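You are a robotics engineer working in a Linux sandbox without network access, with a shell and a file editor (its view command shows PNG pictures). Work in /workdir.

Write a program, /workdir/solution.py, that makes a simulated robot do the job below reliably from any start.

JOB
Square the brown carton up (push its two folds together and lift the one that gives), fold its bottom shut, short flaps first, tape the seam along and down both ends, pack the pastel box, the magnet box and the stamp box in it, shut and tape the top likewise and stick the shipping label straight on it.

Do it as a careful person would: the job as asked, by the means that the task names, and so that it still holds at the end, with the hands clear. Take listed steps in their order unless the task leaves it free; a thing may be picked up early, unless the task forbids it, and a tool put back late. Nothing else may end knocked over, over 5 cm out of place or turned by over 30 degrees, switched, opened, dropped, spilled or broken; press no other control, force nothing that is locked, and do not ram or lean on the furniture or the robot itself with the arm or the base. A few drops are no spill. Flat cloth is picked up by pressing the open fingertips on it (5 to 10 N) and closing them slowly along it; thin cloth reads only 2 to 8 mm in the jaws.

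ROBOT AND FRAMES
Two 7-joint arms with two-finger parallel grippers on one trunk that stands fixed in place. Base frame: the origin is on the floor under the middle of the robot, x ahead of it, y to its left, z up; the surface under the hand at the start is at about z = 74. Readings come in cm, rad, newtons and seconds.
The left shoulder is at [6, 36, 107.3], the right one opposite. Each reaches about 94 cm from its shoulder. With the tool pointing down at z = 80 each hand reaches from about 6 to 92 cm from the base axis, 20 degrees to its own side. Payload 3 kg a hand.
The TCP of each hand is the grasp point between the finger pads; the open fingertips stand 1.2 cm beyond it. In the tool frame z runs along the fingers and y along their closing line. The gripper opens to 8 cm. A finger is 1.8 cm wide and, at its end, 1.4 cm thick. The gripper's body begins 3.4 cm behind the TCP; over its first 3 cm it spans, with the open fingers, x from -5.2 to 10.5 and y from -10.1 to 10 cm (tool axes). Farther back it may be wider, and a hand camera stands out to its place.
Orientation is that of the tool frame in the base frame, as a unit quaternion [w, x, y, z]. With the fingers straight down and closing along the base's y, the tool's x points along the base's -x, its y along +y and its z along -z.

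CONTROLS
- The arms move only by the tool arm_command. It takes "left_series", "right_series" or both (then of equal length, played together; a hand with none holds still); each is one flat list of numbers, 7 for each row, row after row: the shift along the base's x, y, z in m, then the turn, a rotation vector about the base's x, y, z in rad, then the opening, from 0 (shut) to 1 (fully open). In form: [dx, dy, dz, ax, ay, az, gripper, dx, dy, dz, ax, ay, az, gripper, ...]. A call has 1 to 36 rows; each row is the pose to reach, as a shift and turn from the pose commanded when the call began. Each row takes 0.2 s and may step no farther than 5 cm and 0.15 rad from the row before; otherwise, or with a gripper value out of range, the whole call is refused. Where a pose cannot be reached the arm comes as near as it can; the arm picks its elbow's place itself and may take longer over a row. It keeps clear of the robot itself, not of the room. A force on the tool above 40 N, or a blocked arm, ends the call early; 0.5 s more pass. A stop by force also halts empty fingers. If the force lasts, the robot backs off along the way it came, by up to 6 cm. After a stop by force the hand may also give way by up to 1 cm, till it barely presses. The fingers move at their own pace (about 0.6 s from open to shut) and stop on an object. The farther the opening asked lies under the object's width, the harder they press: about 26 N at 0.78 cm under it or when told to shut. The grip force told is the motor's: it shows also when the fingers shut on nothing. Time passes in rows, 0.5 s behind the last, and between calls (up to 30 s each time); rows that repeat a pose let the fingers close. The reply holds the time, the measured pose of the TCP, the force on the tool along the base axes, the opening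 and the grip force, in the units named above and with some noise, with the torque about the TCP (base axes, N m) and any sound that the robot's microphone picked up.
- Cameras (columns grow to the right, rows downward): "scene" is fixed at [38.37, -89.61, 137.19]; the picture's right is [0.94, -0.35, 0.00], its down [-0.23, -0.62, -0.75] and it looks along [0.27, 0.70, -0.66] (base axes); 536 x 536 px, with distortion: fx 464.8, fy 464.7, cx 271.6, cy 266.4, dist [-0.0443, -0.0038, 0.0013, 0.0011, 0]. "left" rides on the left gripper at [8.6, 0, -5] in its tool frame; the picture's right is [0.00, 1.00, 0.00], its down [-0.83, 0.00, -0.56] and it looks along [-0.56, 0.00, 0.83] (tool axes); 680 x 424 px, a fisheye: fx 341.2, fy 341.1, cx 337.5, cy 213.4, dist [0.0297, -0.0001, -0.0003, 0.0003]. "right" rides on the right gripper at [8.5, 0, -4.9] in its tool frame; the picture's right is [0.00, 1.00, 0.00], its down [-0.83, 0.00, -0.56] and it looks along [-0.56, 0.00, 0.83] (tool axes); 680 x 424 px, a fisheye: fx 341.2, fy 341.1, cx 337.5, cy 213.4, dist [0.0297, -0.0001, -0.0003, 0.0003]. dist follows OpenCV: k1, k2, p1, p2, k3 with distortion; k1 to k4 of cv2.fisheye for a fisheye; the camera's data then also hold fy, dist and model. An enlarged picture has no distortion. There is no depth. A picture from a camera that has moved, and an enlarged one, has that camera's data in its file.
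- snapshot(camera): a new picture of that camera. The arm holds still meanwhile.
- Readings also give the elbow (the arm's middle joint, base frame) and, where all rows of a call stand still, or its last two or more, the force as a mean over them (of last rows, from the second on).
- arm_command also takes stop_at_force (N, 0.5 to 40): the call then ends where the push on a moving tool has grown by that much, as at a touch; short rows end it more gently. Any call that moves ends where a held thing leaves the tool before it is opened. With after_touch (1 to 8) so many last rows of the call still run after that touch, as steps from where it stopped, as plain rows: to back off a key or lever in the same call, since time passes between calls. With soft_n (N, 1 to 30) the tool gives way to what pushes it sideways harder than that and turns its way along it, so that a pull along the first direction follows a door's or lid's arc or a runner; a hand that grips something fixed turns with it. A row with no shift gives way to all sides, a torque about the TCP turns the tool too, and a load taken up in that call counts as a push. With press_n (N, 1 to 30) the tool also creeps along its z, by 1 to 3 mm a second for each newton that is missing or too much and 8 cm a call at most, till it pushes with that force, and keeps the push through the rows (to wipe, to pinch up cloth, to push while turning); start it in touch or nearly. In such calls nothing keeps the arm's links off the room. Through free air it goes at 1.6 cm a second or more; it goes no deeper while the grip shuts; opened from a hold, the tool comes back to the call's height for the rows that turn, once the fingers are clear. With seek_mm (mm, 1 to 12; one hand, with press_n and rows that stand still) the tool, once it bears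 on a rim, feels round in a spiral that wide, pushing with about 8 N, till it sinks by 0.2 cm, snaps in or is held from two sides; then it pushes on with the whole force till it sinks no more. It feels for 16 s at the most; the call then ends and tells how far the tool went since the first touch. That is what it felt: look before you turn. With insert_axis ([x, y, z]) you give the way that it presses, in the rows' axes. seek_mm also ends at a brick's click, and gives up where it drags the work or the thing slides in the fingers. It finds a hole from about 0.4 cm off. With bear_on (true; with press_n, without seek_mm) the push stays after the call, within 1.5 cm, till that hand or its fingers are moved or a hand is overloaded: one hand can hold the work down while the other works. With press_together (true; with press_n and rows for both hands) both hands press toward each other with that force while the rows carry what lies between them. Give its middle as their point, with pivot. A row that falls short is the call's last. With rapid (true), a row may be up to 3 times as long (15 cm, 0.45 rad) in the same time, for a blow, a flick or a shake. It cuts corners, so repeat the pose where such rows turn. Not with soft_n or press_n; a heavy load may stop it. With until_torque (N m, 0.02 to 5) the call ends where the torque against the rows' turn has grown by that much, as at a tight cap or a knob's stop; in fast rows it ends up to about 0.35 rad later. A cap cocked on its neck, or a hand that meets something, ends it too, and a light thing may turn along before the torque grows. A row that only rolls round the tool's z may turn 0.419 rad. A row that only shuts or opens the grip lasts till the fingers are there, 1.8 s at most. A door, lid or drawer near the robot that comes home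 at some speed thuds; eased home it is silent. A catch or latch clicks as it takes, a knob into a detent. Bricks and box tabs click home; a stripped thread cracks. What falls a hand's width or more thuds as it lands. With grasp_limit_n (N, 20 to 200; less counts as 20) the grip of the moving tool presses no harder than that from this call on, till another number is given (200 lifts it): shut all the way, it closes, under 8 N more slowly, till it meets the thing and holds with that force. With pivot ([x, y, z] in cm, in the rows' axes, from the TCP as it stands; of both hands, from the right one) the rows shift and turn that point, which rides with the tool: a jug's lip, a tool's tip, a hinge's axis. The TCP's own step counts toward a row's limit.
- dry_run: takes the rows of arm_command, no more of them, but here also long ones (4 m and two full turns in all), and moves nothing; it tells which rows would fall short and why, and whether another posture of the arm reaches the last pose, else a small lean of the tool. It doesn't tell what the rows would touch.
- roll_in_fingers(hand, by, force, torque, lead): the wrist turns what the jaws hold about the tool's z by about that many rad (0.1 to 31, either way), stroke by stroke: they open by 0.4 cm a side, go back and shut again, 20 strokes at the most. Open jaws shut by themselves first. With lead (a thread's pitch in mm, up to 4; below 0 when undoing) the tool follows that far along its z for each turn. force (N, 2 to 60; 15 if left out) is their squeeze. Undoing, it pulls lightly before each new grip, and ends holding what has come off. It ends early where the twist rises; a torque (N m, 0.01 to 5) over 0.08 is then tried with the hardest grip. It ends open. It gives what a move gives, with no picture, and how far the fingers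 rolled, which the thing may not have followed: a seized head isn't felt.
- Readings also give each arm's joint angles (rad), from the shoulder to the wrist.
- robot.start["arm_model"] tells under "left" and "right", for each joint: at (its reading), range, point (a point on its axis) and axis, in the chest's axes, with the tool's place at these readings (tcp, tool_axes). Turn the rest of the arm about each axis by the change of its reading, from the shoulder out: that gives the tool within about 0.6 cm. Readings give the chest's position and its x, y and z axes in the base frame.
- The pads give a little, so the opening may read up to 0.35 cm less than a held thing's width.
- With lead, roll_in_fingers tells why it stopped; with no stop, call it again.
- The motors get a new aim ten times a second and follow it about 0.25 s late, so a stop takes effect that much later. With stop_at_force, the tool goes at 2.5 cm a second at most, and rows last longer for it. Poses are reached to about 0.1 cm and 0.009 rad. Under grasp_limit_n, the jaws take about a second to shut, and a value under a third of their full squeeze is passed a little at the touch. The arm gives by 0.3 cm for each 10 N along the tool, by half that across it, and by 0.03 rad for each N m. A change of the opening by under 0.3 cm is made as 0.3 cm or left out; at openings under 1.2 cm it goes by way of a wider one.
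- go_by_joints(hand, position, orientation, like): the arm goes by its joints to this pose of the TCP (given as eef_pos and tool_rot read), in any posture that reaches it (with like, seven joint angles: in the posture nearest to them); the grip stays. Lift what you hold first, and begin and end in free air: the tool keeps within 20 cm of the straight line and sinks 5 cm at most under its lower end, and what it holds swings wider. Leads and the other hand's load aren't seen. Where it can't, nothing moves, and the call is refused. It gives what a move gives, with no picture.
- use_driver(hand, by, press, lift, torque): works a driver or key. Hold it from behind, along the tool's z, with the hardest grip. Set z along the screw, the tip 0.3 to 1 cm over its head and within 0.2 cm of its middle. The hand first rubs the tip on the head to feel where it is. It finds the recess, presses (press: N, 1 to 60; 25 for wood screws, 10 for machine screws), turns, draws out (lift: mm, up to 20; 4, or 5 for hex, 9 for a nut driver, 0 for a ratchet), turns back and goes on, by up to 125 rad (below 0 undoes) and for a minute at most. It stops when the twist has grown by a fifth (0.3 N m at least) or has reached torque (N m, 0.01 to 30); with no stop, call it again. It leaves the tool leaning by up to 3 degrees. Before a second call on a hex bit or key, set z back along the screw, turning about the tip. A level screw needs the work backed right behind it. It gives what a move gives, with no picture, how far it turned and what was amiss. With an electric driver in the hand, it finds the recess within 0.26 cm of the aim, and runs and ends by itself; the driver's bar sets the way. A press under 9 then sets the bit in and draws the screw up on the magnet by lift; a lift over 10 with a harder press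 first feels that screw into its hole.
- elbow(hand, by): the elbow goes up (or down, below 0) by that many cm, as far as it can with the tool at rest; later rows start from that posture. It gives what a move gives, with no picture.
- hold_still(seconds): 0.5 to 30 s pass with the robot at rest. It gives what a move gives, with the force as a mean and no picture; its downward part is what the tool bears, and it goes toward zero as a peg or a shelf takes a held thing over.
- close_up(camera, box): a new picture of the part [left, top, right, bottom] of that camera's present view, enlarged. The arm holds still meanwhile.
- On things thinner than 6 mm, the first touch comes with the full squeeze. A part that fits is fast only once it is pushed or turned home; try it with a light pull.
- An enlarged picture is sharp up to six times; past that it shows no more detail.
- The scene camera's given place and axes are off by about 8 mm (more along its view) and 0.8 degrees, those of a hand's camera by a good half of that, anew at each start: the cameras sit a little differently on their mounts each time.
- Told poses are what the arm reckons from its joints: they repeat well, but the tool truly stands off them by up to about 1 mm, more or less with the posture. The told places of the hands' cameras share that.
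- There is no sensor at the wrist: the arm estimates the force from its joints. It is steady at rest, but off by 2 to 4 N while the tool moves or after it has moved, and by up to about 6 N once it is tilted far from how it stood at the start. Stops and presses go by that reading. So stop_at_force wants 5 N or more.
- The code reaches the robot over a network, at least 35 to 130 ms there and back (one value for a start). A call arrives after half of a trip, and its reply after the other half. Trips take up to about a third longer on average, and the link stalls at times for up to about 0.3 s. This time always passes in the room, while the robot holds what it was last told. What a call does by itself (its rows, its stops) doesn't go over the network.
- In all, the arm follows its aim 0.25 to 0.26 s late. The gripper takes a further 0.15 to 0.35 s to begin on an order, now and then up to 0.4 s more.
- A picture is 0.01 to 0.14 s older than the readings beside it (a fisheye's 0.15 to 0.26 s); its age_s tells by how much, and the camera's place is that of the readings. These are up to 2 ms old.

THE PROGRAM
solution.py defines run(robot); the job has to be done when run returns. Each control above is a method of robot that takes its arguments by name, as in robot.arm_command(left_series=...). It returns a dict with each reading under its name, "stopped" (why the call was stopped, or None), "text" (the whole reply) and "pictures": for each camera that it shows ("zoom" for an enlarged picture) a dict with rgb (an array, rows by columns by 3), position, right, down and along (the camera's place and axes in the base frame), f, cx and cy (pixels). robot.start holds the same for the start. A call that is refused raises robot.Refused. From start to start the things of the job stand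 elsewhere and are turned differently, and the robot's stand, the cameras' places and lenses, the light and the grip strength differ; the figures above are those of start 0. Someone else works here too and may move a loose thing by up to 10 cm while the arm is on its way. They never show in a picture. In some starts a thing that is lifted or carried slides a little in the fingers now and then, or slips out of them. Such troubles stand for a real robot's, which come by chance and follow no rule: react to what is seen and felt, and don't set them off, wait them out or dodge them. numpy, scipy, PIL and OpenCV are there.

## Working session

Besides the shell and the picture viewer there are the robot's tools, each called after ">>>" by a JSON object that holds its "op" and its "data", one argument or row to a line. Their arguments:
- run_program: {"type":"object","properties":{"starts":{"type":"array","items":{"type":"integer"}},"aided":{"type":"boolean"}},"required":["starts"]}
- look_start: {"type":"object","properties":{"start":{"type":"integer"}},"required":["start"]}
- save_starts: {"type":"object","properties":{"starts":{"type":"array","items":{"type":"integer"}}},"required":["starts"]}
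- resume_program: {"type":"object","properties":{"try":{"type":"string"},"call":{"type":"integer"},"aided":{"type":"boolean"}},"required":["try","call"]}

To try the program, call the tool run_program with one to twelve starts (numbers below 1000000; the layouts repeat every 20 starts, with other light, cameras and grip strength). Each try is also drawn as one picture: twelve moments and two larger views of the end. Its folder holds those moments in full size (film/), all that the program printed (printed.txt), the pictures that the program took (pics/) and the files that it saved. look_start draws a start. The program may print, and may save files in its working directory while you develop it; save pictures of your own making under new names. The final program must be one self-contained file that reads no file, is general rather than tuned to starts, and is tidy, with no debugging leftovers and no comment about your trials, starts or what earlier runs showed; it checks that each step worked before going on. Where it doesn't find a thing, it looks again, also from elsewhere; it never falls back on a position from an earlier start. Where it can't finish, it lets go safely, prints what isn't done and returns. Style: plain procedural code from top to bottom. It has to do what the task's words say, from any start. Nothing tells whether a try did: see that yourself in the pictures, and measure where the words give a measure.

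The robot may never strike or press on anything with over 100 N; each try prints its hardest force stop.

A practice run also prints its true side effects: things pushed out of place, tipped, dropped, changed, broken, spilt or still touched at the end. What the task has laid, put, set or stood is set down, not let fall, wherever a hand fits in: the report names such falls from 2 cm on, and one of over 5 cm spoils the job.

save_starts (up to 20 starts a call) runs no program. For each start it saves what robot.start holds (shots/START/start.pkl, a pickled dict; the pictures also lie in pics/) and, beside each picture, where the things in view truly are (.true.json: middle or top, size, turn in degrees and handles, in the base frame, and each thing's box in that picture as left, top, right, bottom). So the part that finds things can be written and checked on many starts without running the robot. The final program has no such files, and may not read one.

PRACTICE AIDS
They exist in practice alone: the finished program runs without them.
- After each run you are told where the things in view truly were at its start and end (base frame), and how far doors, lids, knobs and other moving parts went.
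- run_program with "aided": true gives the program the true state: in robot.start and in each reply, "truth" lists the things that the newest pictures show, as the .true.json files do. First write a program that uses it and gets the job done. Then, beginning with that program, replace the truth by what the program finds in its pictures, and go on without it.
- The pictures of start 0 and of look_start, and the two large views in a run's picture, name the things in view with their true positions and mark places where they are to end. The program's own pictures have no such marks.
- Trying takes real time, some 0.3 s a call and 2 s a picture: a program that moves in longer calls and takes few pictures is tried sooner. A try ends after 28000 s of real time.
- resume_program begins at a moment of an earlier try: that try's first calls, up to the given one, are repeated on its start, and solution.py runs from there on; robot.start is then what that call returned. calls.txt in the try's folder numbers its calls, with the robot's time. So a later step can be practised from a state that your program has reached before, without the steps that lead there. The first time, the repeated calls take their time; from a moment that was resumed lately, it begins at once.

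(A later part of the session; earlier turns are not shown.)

```bash
cd /workdir; cat src/a_base.py src/b_see.py
```

```text
"""Squares a flat carton up, tapes its bottom, packs three boxes, tapes its top and labels it.

Lengths are in cm and angles in degrees. A pose is (position, rotation matrix); a way point is
(position, rotation, opening), where None keeps the value before.
"""
import re

import cv2
import numpy as np
from scipy.optimize import least_squares
from scipy.spatial.transform import Rotation

HANDS = ('left', 'right')
SIDES = (('left', 1), ('right', -1))
X, Y, Z = np.eye(3)
TABLE = 74.0
TIP = 1.2                   # fingertips beyond the TCP
S = {}                      # the robot, its last readings and commands, and what has been seen


class Failed(Exception):
    """A step that could not be done."""


class Slipped(Failed):
    """A tool has left the fingers."""


def need(ok, trouble):
    if not ok:
        raise Failed(trouble)


# ---------------------------------------------------------------- geometry

def V(*values):
    return np.array(values, float)


def sin(deg):
    return np.sin(np.radians(deg))


def cos(deg):
    return np.cos(np.radians(deg))


def unit(v):
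    return v / np.linalg.norm(v, axis=-1, keepdims=True)


def turn_by(vector):
    return Rotation.from_rotvec(vector).as_matrix()


def rot(axis, deg):
    return turn_by(axis * np.radians(deg))


def rotvec(R):
    return Rotation.from_matrix(R).as_rotvec()


def frame(z, x):
    z = unit(z)
    x = unit(x - z * (x @ z))
    return np.column_stack([x, np.cross(z, x), z])


def down(yaw):
    """Fingers straight down; at yaw 0 they close along y and the camera is on the robot's side."""
    return rot(Z, yaw) @ frame(-Z, -X)


def azimuth(v):
    return float(np.degrees(np.arctan2(v[1], v[0])))


def wrap(deg, period=360):
    return (deg + period / 2) % period - period / 2


def site(x, y, yaw, face=1):
    """A frame that lies on the table; with face -1 it is mirrored, as for a thing on its other side."""
    return V(x, y, TABLE), rot(Z, yaw) * V(1, np.sign(face), 1)


def plan_of(B):
    return V(B[0][0], B[0][1], azimuth(B[1][:, 0]))


def to_base(B, points):
    return B[0] + np.asarray(points, float) @ B[1].T


def to_frame(B, points):
    return (np.asarray(points, float) - B[0]) @ B[1]


def way_in(B, point, R, opening=None):
    """The way point for a pose of the tool in the frame B."""
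    return to_base(B, point), B[1] @ R, opening


def tips_at(B, point, R, opening=None):
    """The way point that puts the fingertips at a point of the frame B."""
    return way_in(B, point - R[:, 2] * TIP, R, opening)


def raised(way, by):
    return (way[0] + Z * by,) + tuple(way[1:])


# ---------------------------------------------------------------- arm model

SHOULDER = V(6, 36, 107.3)
JOINT_LOW = V(-2.86, -1.73, -2.86, 0.1, -2.86, -0.58, -3.65)
JOINT_HIGH = V(2.86, 1.73, 2.86, 3.04, 2.86, 3.12, 2.08)
MIRROR = V(1, -1, 1)


def postures(p, R):
    """Every posture of the left arm that reaches a pose, sampled over the last joint.

    Returns the joint angles and the places of elbow and wrist, counted from the shoulder.
    """
    q7 = np.linspace(JOINT_LOW[6], JOINT_HIGH[6], 200)
    c, s = np.cos(q7)[:, None], np.sin(q7)[:, None]
    x6, y6 = c * R[:, 0] + s * R[:, 1], c * R[:, 1] - s * R[:, 0]
    wrist = p + 8.8 * x6 - 20.7 * R[:, 2] - SHOULDER
    upper, fore = np.hypot(8.25, 31.6), np.hypot(8.25, 38.4)
    with np.errstate(invalid='ignore'):
        bend = np.arccos(((wrist ** 2).sum(1) - upper ** 2 - fore ** 2) / (2 * upper * fore))
        q4 = bend + np.arctan2(8.25, 31.6) + np.arctan2(8.25, 38.4)
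        c4, s4 = np.cos(q4)[:, None], np.sin(q4)[:, None]
        across, along = 8.25 * c4 - 31.6 * s4 - 8.25, 8.25 * s4 + 31.6 * c4 + 38.4
        wx, wz = (wrist * x6).sum(1), wrist @ R[:, 2]
        spread = np.arccos(along[:, 0] / np.hypot(wx, wz))
    found = []
    for k in (1, -1):
        t = np.arctan2(wx, wz) + k * spread
        z4 = np.sin(t)[:, None] * x6 + np.cos(t)[:, None] * R[:, 2]
        x4 = (wrist - along * z4) / across
        y4 = np.cross(z4, x4)
        x3, z3 = c4 * x4 + s4 * z4, c4 * z4 - s4 * x4
        q5 = np.arctan2((y6 * x4).sum(1), (y6 * y4).sum(1))
        for m in (1, -1):
            q = [np.arctan2(-m * z3[:, 1], m * z3[:, 0]), m * np.arccos(np.clip(z3[:, 2], -1, 1)),
                 np.arctan2(-m * y4[:, 2], -m * x3[:, 2]), q4, q5, (1 - t) % (2 * np.pi) - 1, q7]
            found.append(np.column_stack(q + [8.25 * x3 + 31.6 * z3, wrist]))
    found = np.vstack(found)
    found = found[np.all((found[:, :7] > JOINT_LOW) & (found[:, :7] < JOINT_HIGH), 1)]
    return found[:, :7], found[:, 7:10], found[:, 10:]


def posture(hand, p, R, near=None):
    """The easiest posture for a pose, also near another if given: (strain, joint angles, elbow, wrist). Under 1 is comfortable."""
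    m = MIRROR if hand == 'right' else np.ones(3)
    q, elbow, wrist = postures(p * m, R * np.outer(m, m))
    if not len(q):
        return 20 + abs(np.linalg.norm(p * m - 20.7 * R[:, 2] * m - SHOULDER) - 50), None, None, None
    n = unit(wrist)
    out, up = unit(elbow - n * (elbow * n).sum(1)[:, None]), unit(Z - n * n[:, 2:])
    swing = np.arccos(np.clip((out * up).sum(1), -1, 1))
    room = np.minimum(q - JOINT_LOW, JOINT_HIGH - q).min(1)
    strain = (swing ** 2 + 0.11 * q[:, 4] ** 2 + 0.1 * q[:, 2] ** 2
              + (np.maximum(0, 0.3 - room) / 0.2) ** 2 + (np.maximum(0, 0.9 - q[:, 3]) / 0.2) ** 2)
    i = np.argmin(strain if near is None else strain + 0.3 * ((q - near) ** 2).sum(1))
    return float(strain[i]), q[i], (SHOULDER + elbow[i]) * m, (SHOULDER + wrist[i]) * m


# ---------------------------------------------------------------- moving

def note(reply):
    S['read'].update(reply)
    return reply


def pos(hand):
    return V(*S['read'][hand + '_eef_pos'])


def ori(hand):
    return Rotation.from_quat(np.roll(S['read'][hand + '_tool_rot'], -1)).as_matrix()


def force(hand):
    return V(*S['read'][hand + '_contact_force'])


def width(hand):
    return S['read'][hand + '_gripper_width']


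def aim(hand):
    """The pose last commanded."""
    return S['aim'][hand]


def settle_aim(hand, p, R, reply):
    """Books the commanded pose, which is the measured one after a stop; tells whether the hand got there."""
    off, twist = np.linalg.norm(pos(hand) - p), np.linalg.norm(rotvec(ori(hand) @ R.T))
    short = hand + ' hand out of reach' in reply['text'] and (off > 0.2 + 0.04 * np.linalg.norm(force(hand)) or twist > 0.03)
    S['aim'][hand] = (pos(hand), ori(hand)) if reply['stopped'] or short else (p, R)
    return not reply['stopped'] and not (short and (off > 1.0 or twist > 0.1))


def rows_through(ways, step, turn):
    """Cuts the way points of one or both hands into rows, the same number for each hand."""
    rows = {h: [] for h in ways}
    last = {h: aim(h) + (S['opening'][h],) for h in ways}
    for points in zip(*ways.values()):
        goal = {h: [old if new is None else new for old, new in zip(last[h], tuple(w) + (None, None))]
                for h, w in zip(ways, points)}
        shift = {h: goal[h][0] - last[h][0] for h in ways}
        swing = {h: rotvec(goal[h][1] @ last[h][1].T) for h in ways}
        n = max(max(np.linalg.norm(shift[h]) / step, np.linalg.norm(swing[h]) / np.radians(turn)) for h in ways)
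        n = max(1, int(np.ceil(n - 1e-6)))
        for h in ways:
            rows[h] += [(last[h][0] + shift[h] * k / n, turn_by(swing[h] * k / n) @ last[h][1], goal[h][2])
                        for k in range(1, n + 1)]
        last = goal
    return rows


def move(ways, step=4.0, turn=8.0, **options):
    """Leads the hands through their way points; tells whether they got to the end."""
    while all(ways.values()):
        rows, series = rows_through(ways, step, turn), {}
        for h in rows:
            p0, R0 = aim(h)
            series[h + '_series'] = [float(v) for p, R, opening in rows[h][:36]
                                     for v in (*(p - p0) / 100, *rotvec(R @ R0.T), np.clip(opening / 8, 0, 1))]
        reply = note(S['robot'].arm_command(**series, **options))
        short = re.search(r'out of reach.*?row (\d+)', reply['text'])
        played, arrived = int(short[1]) if short else 36, True
        for h in rows:
            p, R, S['opening'][h] = rows[h][:played][-1]
            arrived &= settle_aim(h, p, R, reply)
        if not arrived:
            return False
        ways = {h: rows[h][played:] for h in rows}
    return True


def go(hand, *points, **options):
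    return move({hand: points}, **options)


def shift(hand, by, **options):
    return go(hand, (aim(hand)[0] + by,), **options)


def grip(hand, opening):
    go(hand, (None, None, opening))


def fly(hand, way, then=None, anyhow=True):
    """Goes through free air to a way point, in a posture that also suits the next one; tells whether it got there.

    Where the arm finds no way into that posture, it goes straight or, without anyhow, stays.
    """
    p, R = way[:2]
    q = posture(hand, p, R, then and posture(hand, *then[:2])[1])[1]
    need(q is not None, 'the %s hand cannot reach %s' % (hand, np.round(p)))
    if np.abs(q - S['read'][hand + '_joint angles']).max() > 0.7:
        try:
            reply = note(S['robot'].go_by_joints(hand=hand, position=p.tolist(), like=q.tolist(),
                                                 orientation=np.roll(Rotation.from_matrix(R).as_quat(), 1).tolist()))
            need(settle_aim(hand, p, R, reply), 'the %s arm met something on its way' % hand)
        except S['robot'].Refused:
            if not anyhow:
                return False
    return go(hand, way)


def wait(seconds):
    note(S['robot'].hold_still(seconds=seconds))


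def begin(robot):
    S.clear()
    S.update(robot=robot, read=dict(robot.start), mount={h: np.zeros(6) for h in HANDS},
             cast={h: np.zeros(2) for h in HANDS})
    S['aim'] = {h: (pos(h), ori(h)) for h in HANDS}
    S['opening'] = {h: min(8.0, width(h)) for h in HANDS}


# ---------------------------------------------------------------- cameras

BOX_FACES = np.array([[[s * (k == 0) + a * (k == 1) + b * (k == 2), s * (k == 1) + a * (k == 2) + b * (k == 0),
                        s * (k == 2) + a * (k == 0) + b * (k == 1)] for a, b in ((-1, -1), (1, -1), (1, 1), (-1, 1))]
                      for k in range(3) for s in (-1, 1)], float)


def block(low, high):
    """The six faces of a block between two corners."""
    low, high = V(*low), V(*high)
    return (low + high) / 2 + BOX_FACES * (high - low) / 2


def drum(x, y, radius, low, high):
    """The side and top faces of an upright cylinder."""
    a = np.arange(17) * 22.5
    rim = [np.column_stack([x + radius * cos(a), y + radius * sin(a), np.full(17, z)]) for z in (low, high)]
    i = np.arange(16)
    return np.vstack([np.stack([rim[0][i], rim[0][i + 1], rim[1][i + 1], rim[1][i]], 1),
                      rim[1][np.column_stack([i, i + 1, 14 - i, 15 - i])[:7]]])


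def snap(hand):
    """A picture from a hand's camera, with the hand's pose at that moment."""
    wait(0.5)
    picture = dict(note(S['robot'].snapshot(camera=hand))['pictures'][hand])
    picture.update(hand=hand, tool=ori(hand), tcp=pos(hand), opening=width(hand))
    return picture


def camera_of(picture, mount=None):
    """The camera's place and axes, corrected for how it truly sits on its mount."""
    mount = S['mount'][picture['hand']] if mount is None else mount
    axes = np.column_stack([picture['right'], picture['down'], picture['along']])
    return picture['position'] + picture['tool'] @ mount[:3], axes @ turn_by(np.radians(mount[3:]))


def project(picture, points, camera=None):
    eye, axes = camera or camera_of(picture)
    d = (points - eye) @ axes
    r = np.hypot(d[..., 0], d[..., 1]) + 1e-9
    t = np.minimum(np.arctan2(r, d[..., 2]), 1.6)
    k1, k2, k3, k4 = picture['dist']
    scale = t * (1 + t * t * (k1 + t * t * (k2 + t * t * (k3 + t * t * k4)))) / r
    return V(picture['cx'], picture['cy']) + V(picture['f'], picture['fy']) * d[..., :2] * scale[..., None]


def sample(picture, image, points):
    """The values of an image of the picture's size at a grid of points in the room."""
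    uv = project(picture, points).astype(np.float32)
    return cv2.remap(image, uv[..., 0], uv[..., 1], cv2.INTER_LINEAR)


def silhouette(picture, faces, camera=None):
    t = np.linspace(0, 1, 6, endpoint=False)[:, None]
    rings = faces[:, :, None] * (1 - t) + np.roll(faces, -1, 1)[:, :, None] * t
    mask = np.zeros(picture['rgb'].shape[:2], np.uint8)
    for ring in project(picture, rings.reshape(len(faces), -1, 3), camera):
        cv2.fillPoly(mask, [np.round(ring * 16).astype(np.int32)], 1, shift=4)
    return mask


def free_view(picture):
    """1 where the hand's own fingers and the lens's rim do not hide the room."""
    if 'free' not in picture:
        w = picture['opening'] / 2
        parts = [block((-1.3, s * (w - 0.3), -1.5), (1.3, s * (w + 2.0), 1.6)) for s in (1, -1)]
        parts += [block((-1.5, s * (w - 0.3), -3.8), (1.5, s * (w + 3.2), -1.0)) for s in (1, -1)]
        parts += [block((-2.3, -10.5, -4.4), (2.3, 10.5, -3.2))]
        hidden = silhouette(picture, to_base((picture['tcp'], picture['tool']), np.vstack(parts)))
        rows, cols = np.indices(hidden.shape)
        hidden[np.hypot(cols - picture['cx'], rows - picture['cy']) > 1.1 * picture['f']] = 1
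        picture['free'] = (1 - hidden).astype(np.float32)
    return picture['free']


def colours(picture):
    """Log ratios red/green and green/blue without the camera's colour cast, and the green level."""
    rgb = cv2.GaussianBlur(picture['rgb'].astype(np.float32), (0, 0), 0.9) + 4
    cast = S['cast'][picture['hand']].astype(np.float32)
    return np.log(rgb[..., 0] / rgb[..., 1]) - cast[0], np.log(rgb[..., 1] / rgb[..., 2]) - cast[1], rgb[..., 1]


def evidence(picture, kind):
    """For each pixel, from -1 to 1, how much it looks like a kind of surface."""
    rg, gb, level = colours(picture)
    brown = rg - 0.55 * gb

    def all_of(*tests):
        return np.clip(np.min(tests, 0), -1, 1)

    def any_of(*tests):
        return np.max(tests, 0)

    def wood():
        return all_of((-0.042 - brown) / 0.02, (gb - 0.25) / 0.08, (0.75 - gb) / 0.1, (rg + 0.05) / 0.04)

    def cardboard():
        return all_of((brown + 0.042) / 0.02, (gb - 0.2) / 0.08, (0.25 - brown) / 0.08)

    def tape():
        return all_of((gb - 0.65) / 0.15, (rg - 0.3) / 0.08, (0.8 - rg) / 0.1)

    def white(share):
        lit = np.percentile(level[::4, ::4], 80)
        return all_of((0.22 - np.abs(gb)) / 0.08, (0.2 - np.abs(rg)) / 0.08, (level / lit - share) / 0.1)

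    kinds = {'wood': wood, 'tape': tape, 'cardboard': cardboard,
             'table': lambda: any_of(wood(), all_of((level - 220) / 15, (gb - 0.08) / 0.05)),
             'carton': lambda: any_of(cardboard(), tape()),
             'red': lambda: all_of((brown - 0.25) / 0.15, (rg - 0.35) / 0.1, (0.45 - np.abs(gb)) / 0.1),
             'thing': lambda: -any_of(all_of((gb - 0.22) / 0.1, (0.8 - gb) / 0.12, (rg + 0.03) / 0.08), cardboard()),
             'card': lambda: white(0.62),
             'label': lambda: white(0.72),
             'dark': lambda: all_of((0.1 - gb) / 0.1, (0.1 - rg) / 0.1, (rg + 0.35) / 0.1, (125 - level) / 20),
             'teal': lambda: all_of((-0.25 - rg) / 0.12, (0.3 - np.abs(gb)) / 0.1),
             'yellow': lambda: all_of((-0.2 - brown) / 0.06, (gb - 0.54) / 0.1, (0.27 - np.abs(rg)) / 0.05),
             'purple': lambda: all_of((-0.15 - gb) / 0.12, (rg - 0.08) / 0.08)}
    return (kinds[kind]() * free_view(picture)).astype(np.float32)


def table_grid(step, z=TABLE):
    x, y = np.meshgrid(np.arange(15, 100, step), np.arange(-90, 45, step), indexing='ij')
    return np.stack([x, y, np.full_like(x, z)], -1)


def plan_map(pictures, kind, z, step=0.5):
    """How much of a kind of surface shows on a level plane, from 0 to 1, and that plane's grid."""
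    grid = table_grid(step, z)
    seen = sum(sample(p, free_view(p), grid) for p in pictures)
    return sum(sample(p, np.maximum(evidence(p, kind), 0), grid) for p in pictures) / (seen + 0.5), grid


def learn_cast(pictures):
    """Sets each camera's colour cast from the wood of the table."""
    grid = table_grid(1.0)[20:60, 20:100]
    for hand in HANDS:
        S['cast'][hand] = np.zeros(2)
        rg, gb, red, free = np.hstack([[sample(p, im, grid).ravel() for im in
                                        colours(p)[:2] + (p['rgb'][..., 0].astype(np.float32), free_view(p))]
                                       for p in pictures if p['hand'] == hand])
        warm = (free > 0.99) & (red < 250) & (gb > 0.2) & (gb < 0.7) & (rg > 0.05) & (rg < 0.35)
        need(warm.sum() > 200, 'the table is not in view')
        brown = rg - 0.55 * gb
        wood = warm & (brown < np.percentile(brown[warm], 15) + 0.035)
        S['cast'][hand] = V(np.median(rg[wood]) - 0.18, np.median(gb[wood]) - 0.45)


def grain_matches(pictures, step, reach):
    """Pairs of places at which two pictures show the same patch of the table's grain."""
    grid, half, maps = table_grid(step), int(2.2 / step), []
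    for p in pictures:
        grey = np.log(sample(p, p['rgb'][..., 1:].astype(np.float32).mean(2), grid) + 10)
        near = np.linalg.norm(grid - p['position'], axis=-1) < 1.55 * (p['position'][2] - TABLE)
        wood = cv2.blur(sample(p, evidence(p, 'wood'), grid), (7, 7)) > 0.2
        usable = cv2.erode((wood & near).astype(np.uint8), np.ones((2 * half + 9,) * 2, np.uint8))
        maps.append((cv2.GaussianBlur(grey, (0, 0), 0.9) - cv2.GaussianBlur(grey, (0, 0), 5), usable))
    far, pairs = half + int(reach / step), []
    for i, j in zip(*np.triu_indices(len(pictures), 1)):
        for r, c in np.argwhere((maps[i][1] & maps[j][1])[far:-far:half, far:-far:half]) * half + far:
            fit = cv2.matchTemplate(maps[j][0][r - far:r + far + 1, c - far:c + far + 1],
                                    maps[i][0][r - half:r + half + 1, c - half:c + half + 1], cv2.TM_CCOEFF_NORMED)
            a, b = np.unravel_index(np.argmax(fit), fit.shape)
            if fit[a, b] < 0.55 or not (0 < a < len(fit) - 1 and 0 < b < len(fit) - 1):
                continue
            n = fit[a - 1:a + 2, b - 1:b + 2].astype(float)
            mixed = (n[0, 0] + n[2, 2] - n[0, 2] - n[2, 0]) / 4
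            bend = -np.array([[n[0, 1] + n[2, 1] - 2 * n[1, 1], mixed], [mixed, n[1, 0] + n[1, 2] - 2 * n[1, 1]]])
            if np.linalg.eigvalsh(bend)[0] > 0.008:
                peak = V(a, b) + np.linalg.solve(bend, V(n[2, 1] - n[0, 1], n[1, 2] - n[1, 0]) / 2) - (far - half)
                weight = np.linalg.cholesky(bend / (1.05 - n[1, 1])).T / step
                pairs.append((i, j, grid[r, c], grid[r, c] + V(*peak, 0) * step, weight))
    return pairs


def calibrate(pictures):
    """Finds how both cameras sit on their mounts, so that all pictures agree on the table's grain."""
    for reach in (2.5, 0.7):
        pairs = grain_matches(pictures, 0.13, reach)
        need(len(pairs) > 40, 'too little of the table is in view to check the cameras')
        first, second, here, there, weight = (np.array(column) for column in zip(*pairs))
        eyes, axes = (np.array(column) for column in zip(*[camera_of(p) for p in pictures]))
        rays = [(k, np.einsum('ni,nij->nj', q - eyes[k], axes[k])) for k, q in ((first, here), (second, there))]

        def misfit(mounts):
            cameras = [camera_of(p, mounts.reshape(2, 6)[HANDS.index(p['hand'])]) for p in pictures]
            eye, ax = (np.array(column) for column in zip(*cameras))
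            spots = []
            for k, ray in rays:
                d = np.einsum('nij,nj->ni', ax[k], ray)
                spots.append(eye[k, :2] + d[:, :2] * (TABLE - eye[k, 2:]) / d[:, 2:])
            return np.r_[np.einsum('nij,nj->ni', weight, spots[0] - spots[1]).ravel() * 3, mounts]

        mounts = least_squares(misfit, np.r_[S['mount']['left'], S['mount']['right']], loss='soft_l1').x
        mounts = least_squares(misfit, mounts, loss='cauchy').x
        S['mount'] = dict(zip(HANDS, mounts.reshape(2, 6)))


def climb(score, start, steps, rounds):
    """Pattern search for the highest score, with steps that are halved from round to round."""
    best, top = V(*start), score(V(*start))
    for size in 0.5 ** np.arange(rounds):
        moves = [k * size * step for step in np.diag(steps) if step.any() for k in (1, -1)]
        for _ in range(12):
            before = top
            for step in moves:
                value = score(best + step)
                if value > top:
                    best, top = best + step, value
            if top == before:
                break
    return best, top


def fit_shape(views, shape, starts, steps, rounds=6):
    """Fits (x, y, yaw, further sizes) of a shape to views, which are (picture, evidence) pairs.

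    Returns the fit and how well its silhouette is filled, from -1 to 1; evidence of 0 does not count.
    """
    cameras = [camera_of(picture) for picture, _ in views]

    def masks(q):
        faces = to_base(site(*q[:3]), shape(*q[3:]))
        return [silhouette(picture, faces, camera) for (picture, _), camera in zip(views, cameras)]

    def score(q):
        return sum(cv2.mean(seen, mask)[0] * cv2.countNonZero(mask) for (_, seen), mask in zip(views, masks(q)))

    starts = sorted(starts, key=lambda q: -score(V(*q)))[:3]
    best = max((climb(score, q, V(*steps), 2) for q in starts), key=lambda found: found[1])[0]
    best, top = climb(score, best, V(*steps) / 2, rounds - 1)
    area = sum(float((np.abs(seen) * mask).sum()) for (_, seen), mask in zip(views, masks(best)))
    return best, top / max(area, 300.0)


def views_of(pictures, kind):
    return [(p, evidence(p, kind)) for p in pictures]


def closed(seen, size):
    """Evidence with its gaps filled up to a size in pixels."""
    return cv2.morphologyEx(seen, cv2.MORPH_CLOSE, np.ones((size, size), np.uint8))


def strongest(seen, grid, blur):
    """Where a plan map is strongest after blurring over so many cells."""
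    return grid.reshape(-1, 3)[np.argmax(cv2.GaussianBlur(seen, (0, 0), blur))]
```

```bash
cd /workdir; cat src/c_find.py src/d_clear.py
```

```text
# ---------------------------------------------------------------- finding things

BOXES = {'pastel box': ('teal', (11.0, 4.8, 2.6)), 'magnet box': ('yellow', (8.2, 5.0, 3.2)),
         'stamp box': ('purple', (6.6, 4.6, 3.6))}
FLAT = V(12.65, 18.55)      # half sizes of the flat carton: bottom to top flaps, fold to fold
HALF = V(11.36, 7.85)       # half sizes of the standing carton
FLAP = 7.5
BOTTOM_UP, TOP_UP = 17.88, 10.5     # the carton's height with the uppermost flaps shut
UPRIGHT, SPLAYED, SHUT = V(0, 0, 0, 0), V(-70, -70, -17, -17), V(90, 90, 90, 90)
LABEL = V(5.7, 3.8)         # half sizes of the label
LABEL_HEIGHT = 7.5
CARD_LEAN = 31


def slab(half, low, high):
    return block((-half[0], -half[1], low), (half[0], half[1], high))


def find_table(pictures):
    """The table top's near, right and left edge."""
    seen, grid = plan_map(pictures, 'table', TABLE)
    solid = cv2.morphologyEx((seen > 0.4).astype(np.uint8), cv2.MORPH_OPEN, np.ones((5, 5), np.uint8))
    _, parts, stats, _ = cv2.connectedComponentsWithStats(solid)
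    top = grid[(parts > 0) & (stats[parts, cv2.CC_STAT_AREA] > 0.25 * stats[1:, cv2.CC_STAT_AREA].max())]
    near = np.percentile(top[:, 0], 1)
    return (near, *np.percentile(top[top[:, 0] < near + 25, 1], [0.3, 99.7]))


def on_table(pictures, kind, height):
    """The plan map of a kind of surface at a height over the table, without what lies beside the table."""
    seen, grid = plan_map(pictures, kind, TABLE + height)
    near, right, left = S['table']
    return seen * ((grid[..., 0] > near - 3) & (grid[..., 1] > right) & (grid[..., 1] < left)), grid


def find_card(pictures):
    """The middle of the instruction card's foot."""
    face = V((0, -21, 0), (0, 21, 0), (10 * sin(CARD_LEAN), 21, 10 * cos(CARD_LEAN)),
             (10 * sin(CARD_LEAN), -21, 10 * cos(CARD_LEAN)))
    starts = [(x, y, 0) for x in np.arange(S['table'][0] + 30, 96, 4) for y in np.arange(-45, 0, 7)]
    views = [(p, np.minimum(evidence(p, 'thing') * 0.4 + np.maximum(evidence(p, 'card'), 0) * 0.6, 1)) for p in pictures]
    place, fill = fit_shape(views, lambda: face[None], starts, (3, 4, 4), 5)
    return place if fill > 0.3 else None


def lying_shape(angle):
    """The carton on one long wall, its walls opened to this angle."""
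    rise = V(0, -15 * cos(angle), 15 * sin(angle) + 0.45)
    ring = V((0, -3.55, 0.15), (0, 18.55, 0.15))
    ring = np.vstack([ring, ring[::-1] + rise])
    after, end = np.roll(ring, -1, 0), X * FLAT[0]
    return np.stack([ring - end, ring + end, after + end, after - end], 1)


def find_flat(pictures):
    """The flat carton. Its x runs from the bottom to the top flaps; the slots lie toward its +y."""
    x, y, _ = strongest(*on_table(pictures, 'cardboard', 1), 14)
    starts = [(x, y, yaw) for yaw in range(-80, 100, 15)]
    place, fill = fit_shape(views_of(pictures, 'cardboard'), lambda: lying_shape(2), starts, (2, 2, 4))
    if fill < 0.6:
        return None
    along, across = np.meshgrid(np.r_[-11:-6:0.5, 6:11:0.5], np.arange(2.3, 4.7, 0.1))
    depth = []
    for s in (1, -1):
        points = to_base(site(*place), np.stack([along, s * across, np.full_like(along, 1.2)], -1))
        lines = [np.log(sample(p, p['rgb'][..., 1].astype(np.float32), points) + 5).mean(1) for p in pictures
                 if sample(p, free_view(p), points).min() > 0.9]
        depth.append(np.mean([np.median(line) - line.min() for line in lines] or [0]))
    return V(*place[:2], wrap(place[2] + 180 * np.argmax(depth)))


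def find_lying(pictures, near):
    """The lying carton near a place: (x, y, yaw, angle of its walls) and how well it fits."""
    starts = [(*near[:3], angle) for angle in (2, 30, 62)]
    return fit_shape(views_of(pictures, 'cardboard'), lying_shape, starts, (2, 2, 4, 8), 7)


def standing_shape(top, angle, *flaps):
    """The standing carton; the flaps are the long ones at +y and -y and the short ones at +x and -x."""
    wall, end = V(cos(angle), sin(angle), 0) * HALF[1], X * HALF[0]
    sides = ((wall, end, Y, top - 0.2), (-wall, end, -Y, top - 0.2),
             (end, wall, V(sin(angle), -cos(angle), 0), top - 0.6), (-end, wall, V(-sin(angle), cos(angle), 0), top - 0.6))
    faces = [V(wall + end, wall - end, -wall - end, end - wall) + Z * (top - 0.6)]
    for (middle, half, outward, height), flap in zip(sides, flaps):
        hinge, short = middle + Z * height, half - unit(half) * 0.45
        edge = hinge + FLAP * (Z * cos(flap) - outward * sin(flap))
        faces += [V(middle - half, middle + half, hinge + half, hinge - half), V(hinge - short, hinge + short, edge + short, edge - short)]
    return V(*faces)


def find_standing(pictures, near, top, flaps, angle=None):
    """The standing carton near a place: (x, y, yaw, angle of its walls, four flaps) and how well it fits."""
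    steps = (1.5, 1.5, 4, 6 * (angle is not None), 10, 10, 10, 10)
    return fit_shape(views_of(pictures, 'carton'), lambda *q: standing_shape(top, *q), [(*near[:3], angle or 90, *flaps)], steps)


STANDING = 2        # the tape gun's face when it stands on its edge


def lying_gun(x, y, yaw, face):
    """The tape gun's frame. It lies flat on its side plate (face 1), or on its roll with the handle tipped down."""
    p, R = site(x, y, yaw, face)
    return (p, R) if face > 0 else (p + R @ V(0.25, 0, -0.2), R @ rot(Y, -4.7))


def gun_shape(face):
    """What shows red of the tape gun: its handle and its hub, both partly hidden when the side plate is up."""
    if face > 0:
        return np.vstack([block((-15.1, -2.8, 1.7), (-2.4, -0.8, 4.4)), drum(3.65, 0.85, 3.6, 5.35, 5.45)])
    faces = np.vstack([block((-15.1, -2.8, 1.7), (-4.4, -0.8, 4.4)), block((1.4, 2.5, 5.2), (5.9, 3.9, 5.3))])
    return to_frame(site(0, 0, 0), to_base(lying_gun(0, 0, 0, face), faces))


def standing_gun_shape():
    """The handle and the roll of a tape gun that stands on its roller, with its side plate toward +y."""
    faces = np.vstack([block((-15.1, -2.8, 1.4), (-2.4, -0.8, 4.4)), drum(3.65, 0.85, 5.4, 0.6, 5.3)]) - Z * 2.9
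    faces = faces @ (rot(Y, -6.4) @ rot(X, 90)).T
    return faces - Z * faces[..., 2].min()


def find_gun(pictures, fallen=True):
    """The tape gun's (x, y, yaw, face); its x runs from the handle to the roller.

    One that has fallen may also stand, or lie on its other face.
    """
    pictures = [p for p in pictures if p['hand'] == 'right']
    x, y, _ = strongest(*on_table(pictures, 'red', 5), 4)
    red = views_of(pictures, 'red')
    both = [(p, closed(np.maximum(seen, evidence(p, 'tape')), 19)) for p, seen in red]
    for face, least in ((1, 0.6), (STANDING, 0.45), (-1, 0.6))[:3 if fallen else 1]:
        views, shape = (both, standing_gun_shape()) if face == STANDING else (red, gun_shape(face))
        marks = [(3.7, 0.85)] if face == 1 else [(-12, 1.8), (-9.5, 1.8), (-7, 1.8), (3.7, -3.2)]
        starts = [(*(V(x, y, 0) - rot(Z, yaw) @ V(*mark, 0))[:2], yaw) for yaw in range(-180, 180, 10) for mark in marks]
        place, fill = fit_shape(views, lambda: shape, starts, (1, 1, 4))
        if fill > least:
            return V(*place, face)
    return None


def find_box(pictures, name, near=None, floor=0.0):
    """A box's (x, y, yaw) and its length, width and height as it lies. Cardboard may hide a part of it."""
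    colour, size = BOXES[name]
    x, y = strongest(*on_table(pictures, colour, 2.5), 5)[:2] if near is None else near[:2]
    views, own = [], [evidence(p, colour) for p in pictures]
    for p, coloured in zip(pictures, own):
        others = np.max([evidence(p, c) for c, _ in BOXES.values() if c != colour] + [evidence(p, 'red'), evidence(p, 'dark')], 0)
        seen = np.maximum(evidence(p, 'thing') - np.maximum(others, 0), coloured)
        views.append((p, seen * ((seen > 0) | (evidence(p, 'cardboard') < 0))))
    starts = [(x + dx, y + dy, yaw) for yaw in range(0, 180, 20) for dx, dy in ((0, 0), (2, 0), (-2, 0), (0, 2), (0, -2))]
    shape = slab(V(*size) / 2, floor, floor + size[2])
    place, fill = fit_shape(views, lambda: shape, starts, (1, 1, 8))
    masks = [silhouette(p, to_base(site(*place), shape)) for p in pictures]
    shown = max((mask * (seen > 0)).sum() / (mask.sum() + 1) for (_, seen), mask in zip(views, masks))
    coloured = max((mask * (seen > 0)).sum() / (mask.sum() + 1) for seen, mask in zip(own, masks))
    return (place, V(*size)) if fill > 0.5 and shown > 0.55 and coloured > 0.04 else None


def shows_inside(pictures, B, name):
    """Whether a box's colour shows through the mouth of the open carton."""
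    mouth = to_base(B, slab(HALF - 0.5, TOP_UP - 0.5, TOP_UP - 0.5)[4:5])
    return sum((silhouette(p, mouth) * (evidence(p, BOXES[name][0]) > 0.3)).sum()
               * (np.linalg.norm(p['position'] - to_base(B, Z * 5)) / p['f']) ** 2 for p in pictures) > 4


def tape_shows(pictures, B, line):
    """Whether the carton differs in colour or gloss, all along a line of points, from what lies on both sides."""
    across = np.arange(-6.5, 6.6, 0.5)
    points, aside = to_base(B, V(*line)[:, None] + across[:, None] * Y), np.abs(across)
    contrast = 0
    for p in pictures:
        rg, gb, level = colours(p)
        for values in (sample(p, image, points) for image in (rg, gb, np.log(level) / 2)):
            contrast = contrast + np.abs(np.median(values[:, aside < 1.3], 1) - np.median(values[:, aside > 3.9], 1))
    return contrast.min() > 0.13


def find_sheet(pictures, x, y, height):
    """The label lying level near (x, y) at a height over the table, or None."""
    starts = [(x, y, yaw) for yaw in range(0, 180, 15)]
    sheet = slab(LABEL, height, height)[4:5]
    views = [(p, closed(evidence(p, 'label'), 5)) for p in pictures]
    place, fill = fit_shape(views, lambda: sheet, starts, (1.5, 1.5, 6))
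    return place if fill > 0.6 else None


def label_hangs(picture, tool):
    """Whether the label shows beyond the fingertips of the other hand, from which it droops a little."""
    across, along = np.meshgrid(np.arange(-3, 3.1, 0.3), np.arange(3, 9.1, 0.3))
    points = to_base(tool, np.stack([across, 0.5 - 0.26 * along, along], -1))
    return np.mean(sample(picture, evidence(picture, 'label'), points) > 0) > 0.35


def find_label(pictures):
    """The label on its feeder; its x points from the end that stands out into the feeder."""
    dark, grid = on_table(pictures, 'dark', 6)
    x, y, _ = strongest(cv2.GaussianBlur(dark, (0, 0), 8) * on_table(pictures, 'label', LABEL_HEIGHT)[0], grid, 6)
    place = find_sheet(pictures, x, y, LABEL_HEIGHT)
    if place is None:
        return None
    body = block((-3.3, -6, 0), (8.5, 6, LABEL_HEIGHT))
    views = views_of(pictures, 'dark')
    dark = [sum((e * silhouette(p, to_base(site(*place[:2], place[2] + k), body))).sum() for p, e in views) for k in (0, 180)]
    return V(*place[:2], wrap(place[2] + 180 * np.argmax(dark)))


# ---------------------------------------------------------------- keeping clear

BODY_BALLS = V(*[(0, y, z, 2.2) for y in np.linspace(-8.2, 8.2, 7) for z in (-5.6, -8.6)], (-3.4, 0, -6.6, 2.2),
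               (5.5, 0, -7.5, 1.6), (9.8, 0, -7.1, 2.1), (0, 0, -14, 4.8), (0, 0, -20, 5.4))


def hand_balls(p, R, opening):
    """A hand as balls (x, y, z, radius); the first four are its fingers."""
    fingers = [(0, s * (opening / 2 + out), z, r) for s in (1, -1) for out, z, r in ((0.7, 0.3, 1.0), (1.3, -2, 1.6))]
    balls = np.vstack([fingers, BODY_BALLS])
    return np.column_stack([to_base((p, R), balls[:, :3]), balls[:, 3]])


def arm_balls(elbow, wrist):
    return V(*[(*(wrist + (elbow - wrist) * t), 6.0) for t in (0, 0.2, 0.4, 0.6, 0.8, 1)])


def obstacles(*leave_out):
    """What stands about, as blocks (frame, low corner, high corner)."""
    card, gun, label = (site(*S[name]) for name in ('card', 'gun', 'label'))
    things = {'card': [((card[0], card[1] @ rot(Y, CARD_LEAN)), (0, -21, 0), (8, 21, 31))],
              'trunk': [(site(0, 0, 0), (-8, -25, 26), (8, 25, 45)), (site(0, 0, 0), (-3, -3, -70), (3, 3, 26))],
              'gun': [(gun, (-15.4, -2.9, 0), (-2, -0.7, 4.5)), (gun, (-3.5, -4.6, 0), (9.2, 6.3, 5.8)),
                      (gun, (9, -6.3, 0), (15.4, 0, 5.8))],
              'label': [(label, (-3.4, -6, 0), (8.6, 6, LABEL_HEIGHT)), (label, (-5.7, -3.8, 7), (0, 3.8, LABEL_HEIGHT))]}
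    for name, (place, size) in S['boxes'].items():
        things[name] = [(site(*place), (-size[0] / 2, -size[1] / 2, 0), (size[0] / 2, size[1] / 2, size[2]))]
    return [part for name, parts in things.items() if name not in leave_out for part in parts]


def carton_blocks(B, flaps=SPLAYED):
    """The carton with its top open, as blocks."""
    blocks = [(B, (*-HALF, 0), (*HALF, TOP_UP))]
    for yaw, out, half, flap in zip((90, -90, 0, 180), HALF[[1, 1, 0, 0]], HALF[[0, 0, 1, 1]], flaps):
        hinge = to_base(B, rot(Z, yaw) @ V(out, 0, TOP_UP - 0.4))
        blocks.append(((hinge, B[1] @ rot(Z, yaw) @ rot(Y, -flap)), (-0.3, -half, 0), (0.3, half, FLAP)))
    return blocks


def crowding(balls, blocks, margin):
    """Grows as balls come nearer to blocks than the margin."""
    total = 0.0
    for B, low, high in blocks:
        local = to_frame(B, balls[:, :3])
        out = np.maximum(V(*low) - local, local - V(*high))
        gap = (np.linalg.norm(np.maximum(out, 0), axis=1) + np.minimum(out.max(1), 0) - balls[:, 3]).min()
        total += max(0.0, margin - gap) ** 2
    return total


def burden(ways, blocks, margin=2.0):
    """How awkward way points are: strain of the arms, and nearness to the table, to blocks and to each other."""
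    total = 0.0
    for points in zip(*ways.values()):
        arms = []
        for hand, (p, R, opening) in zip(ways, points):
            strain, _, elbow, wrist = posture(hand, p, R)
            balls = hand_balls(p, R, opening)
            if elbow is not None:
                balls = np.vstack([balls, arm_balls(elbow, wrist)])
            low = (balls[4:, 2] - balls[4:, 3] - TABLE)[balls[4:, 0] + balls[4:, 3] > S['table'][0]].min(initial=9)
            total += max(0.0, strain - 0.7) + crowding(balls, blocks, margin) + max(0.0, 1.5 - low) ** 2
            arms.append(balls[-8:])
        if len(arms) == 2:
            gap = np.linalg.norm(arms[0][:, None, :3] - arms[1][:, :3], axis=2) - arms[0][:, 3:] - arms[1][:, 3]
            total += max(0.0, 4 - gap.min()) ** 2
    return total


def outline_balls(B, half, heights):
    """The upright sides of a block on the table, as small balls."""
    t = np.linspace(-1, 1, 15)[:, None]
    ring = np.vstack([k * V(*a) + t * V(*b) for a, b in (((1, 0), (0, 1)), ((0, 1), (1, 0))) for k in (1, -1)]) * half
    points = np.vstack([np.column_stack([ring, np.full(len(ring), z)]) for z in heights])
    return np.column_stack([to_base(B, points), np.zeros(len(points))])
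```

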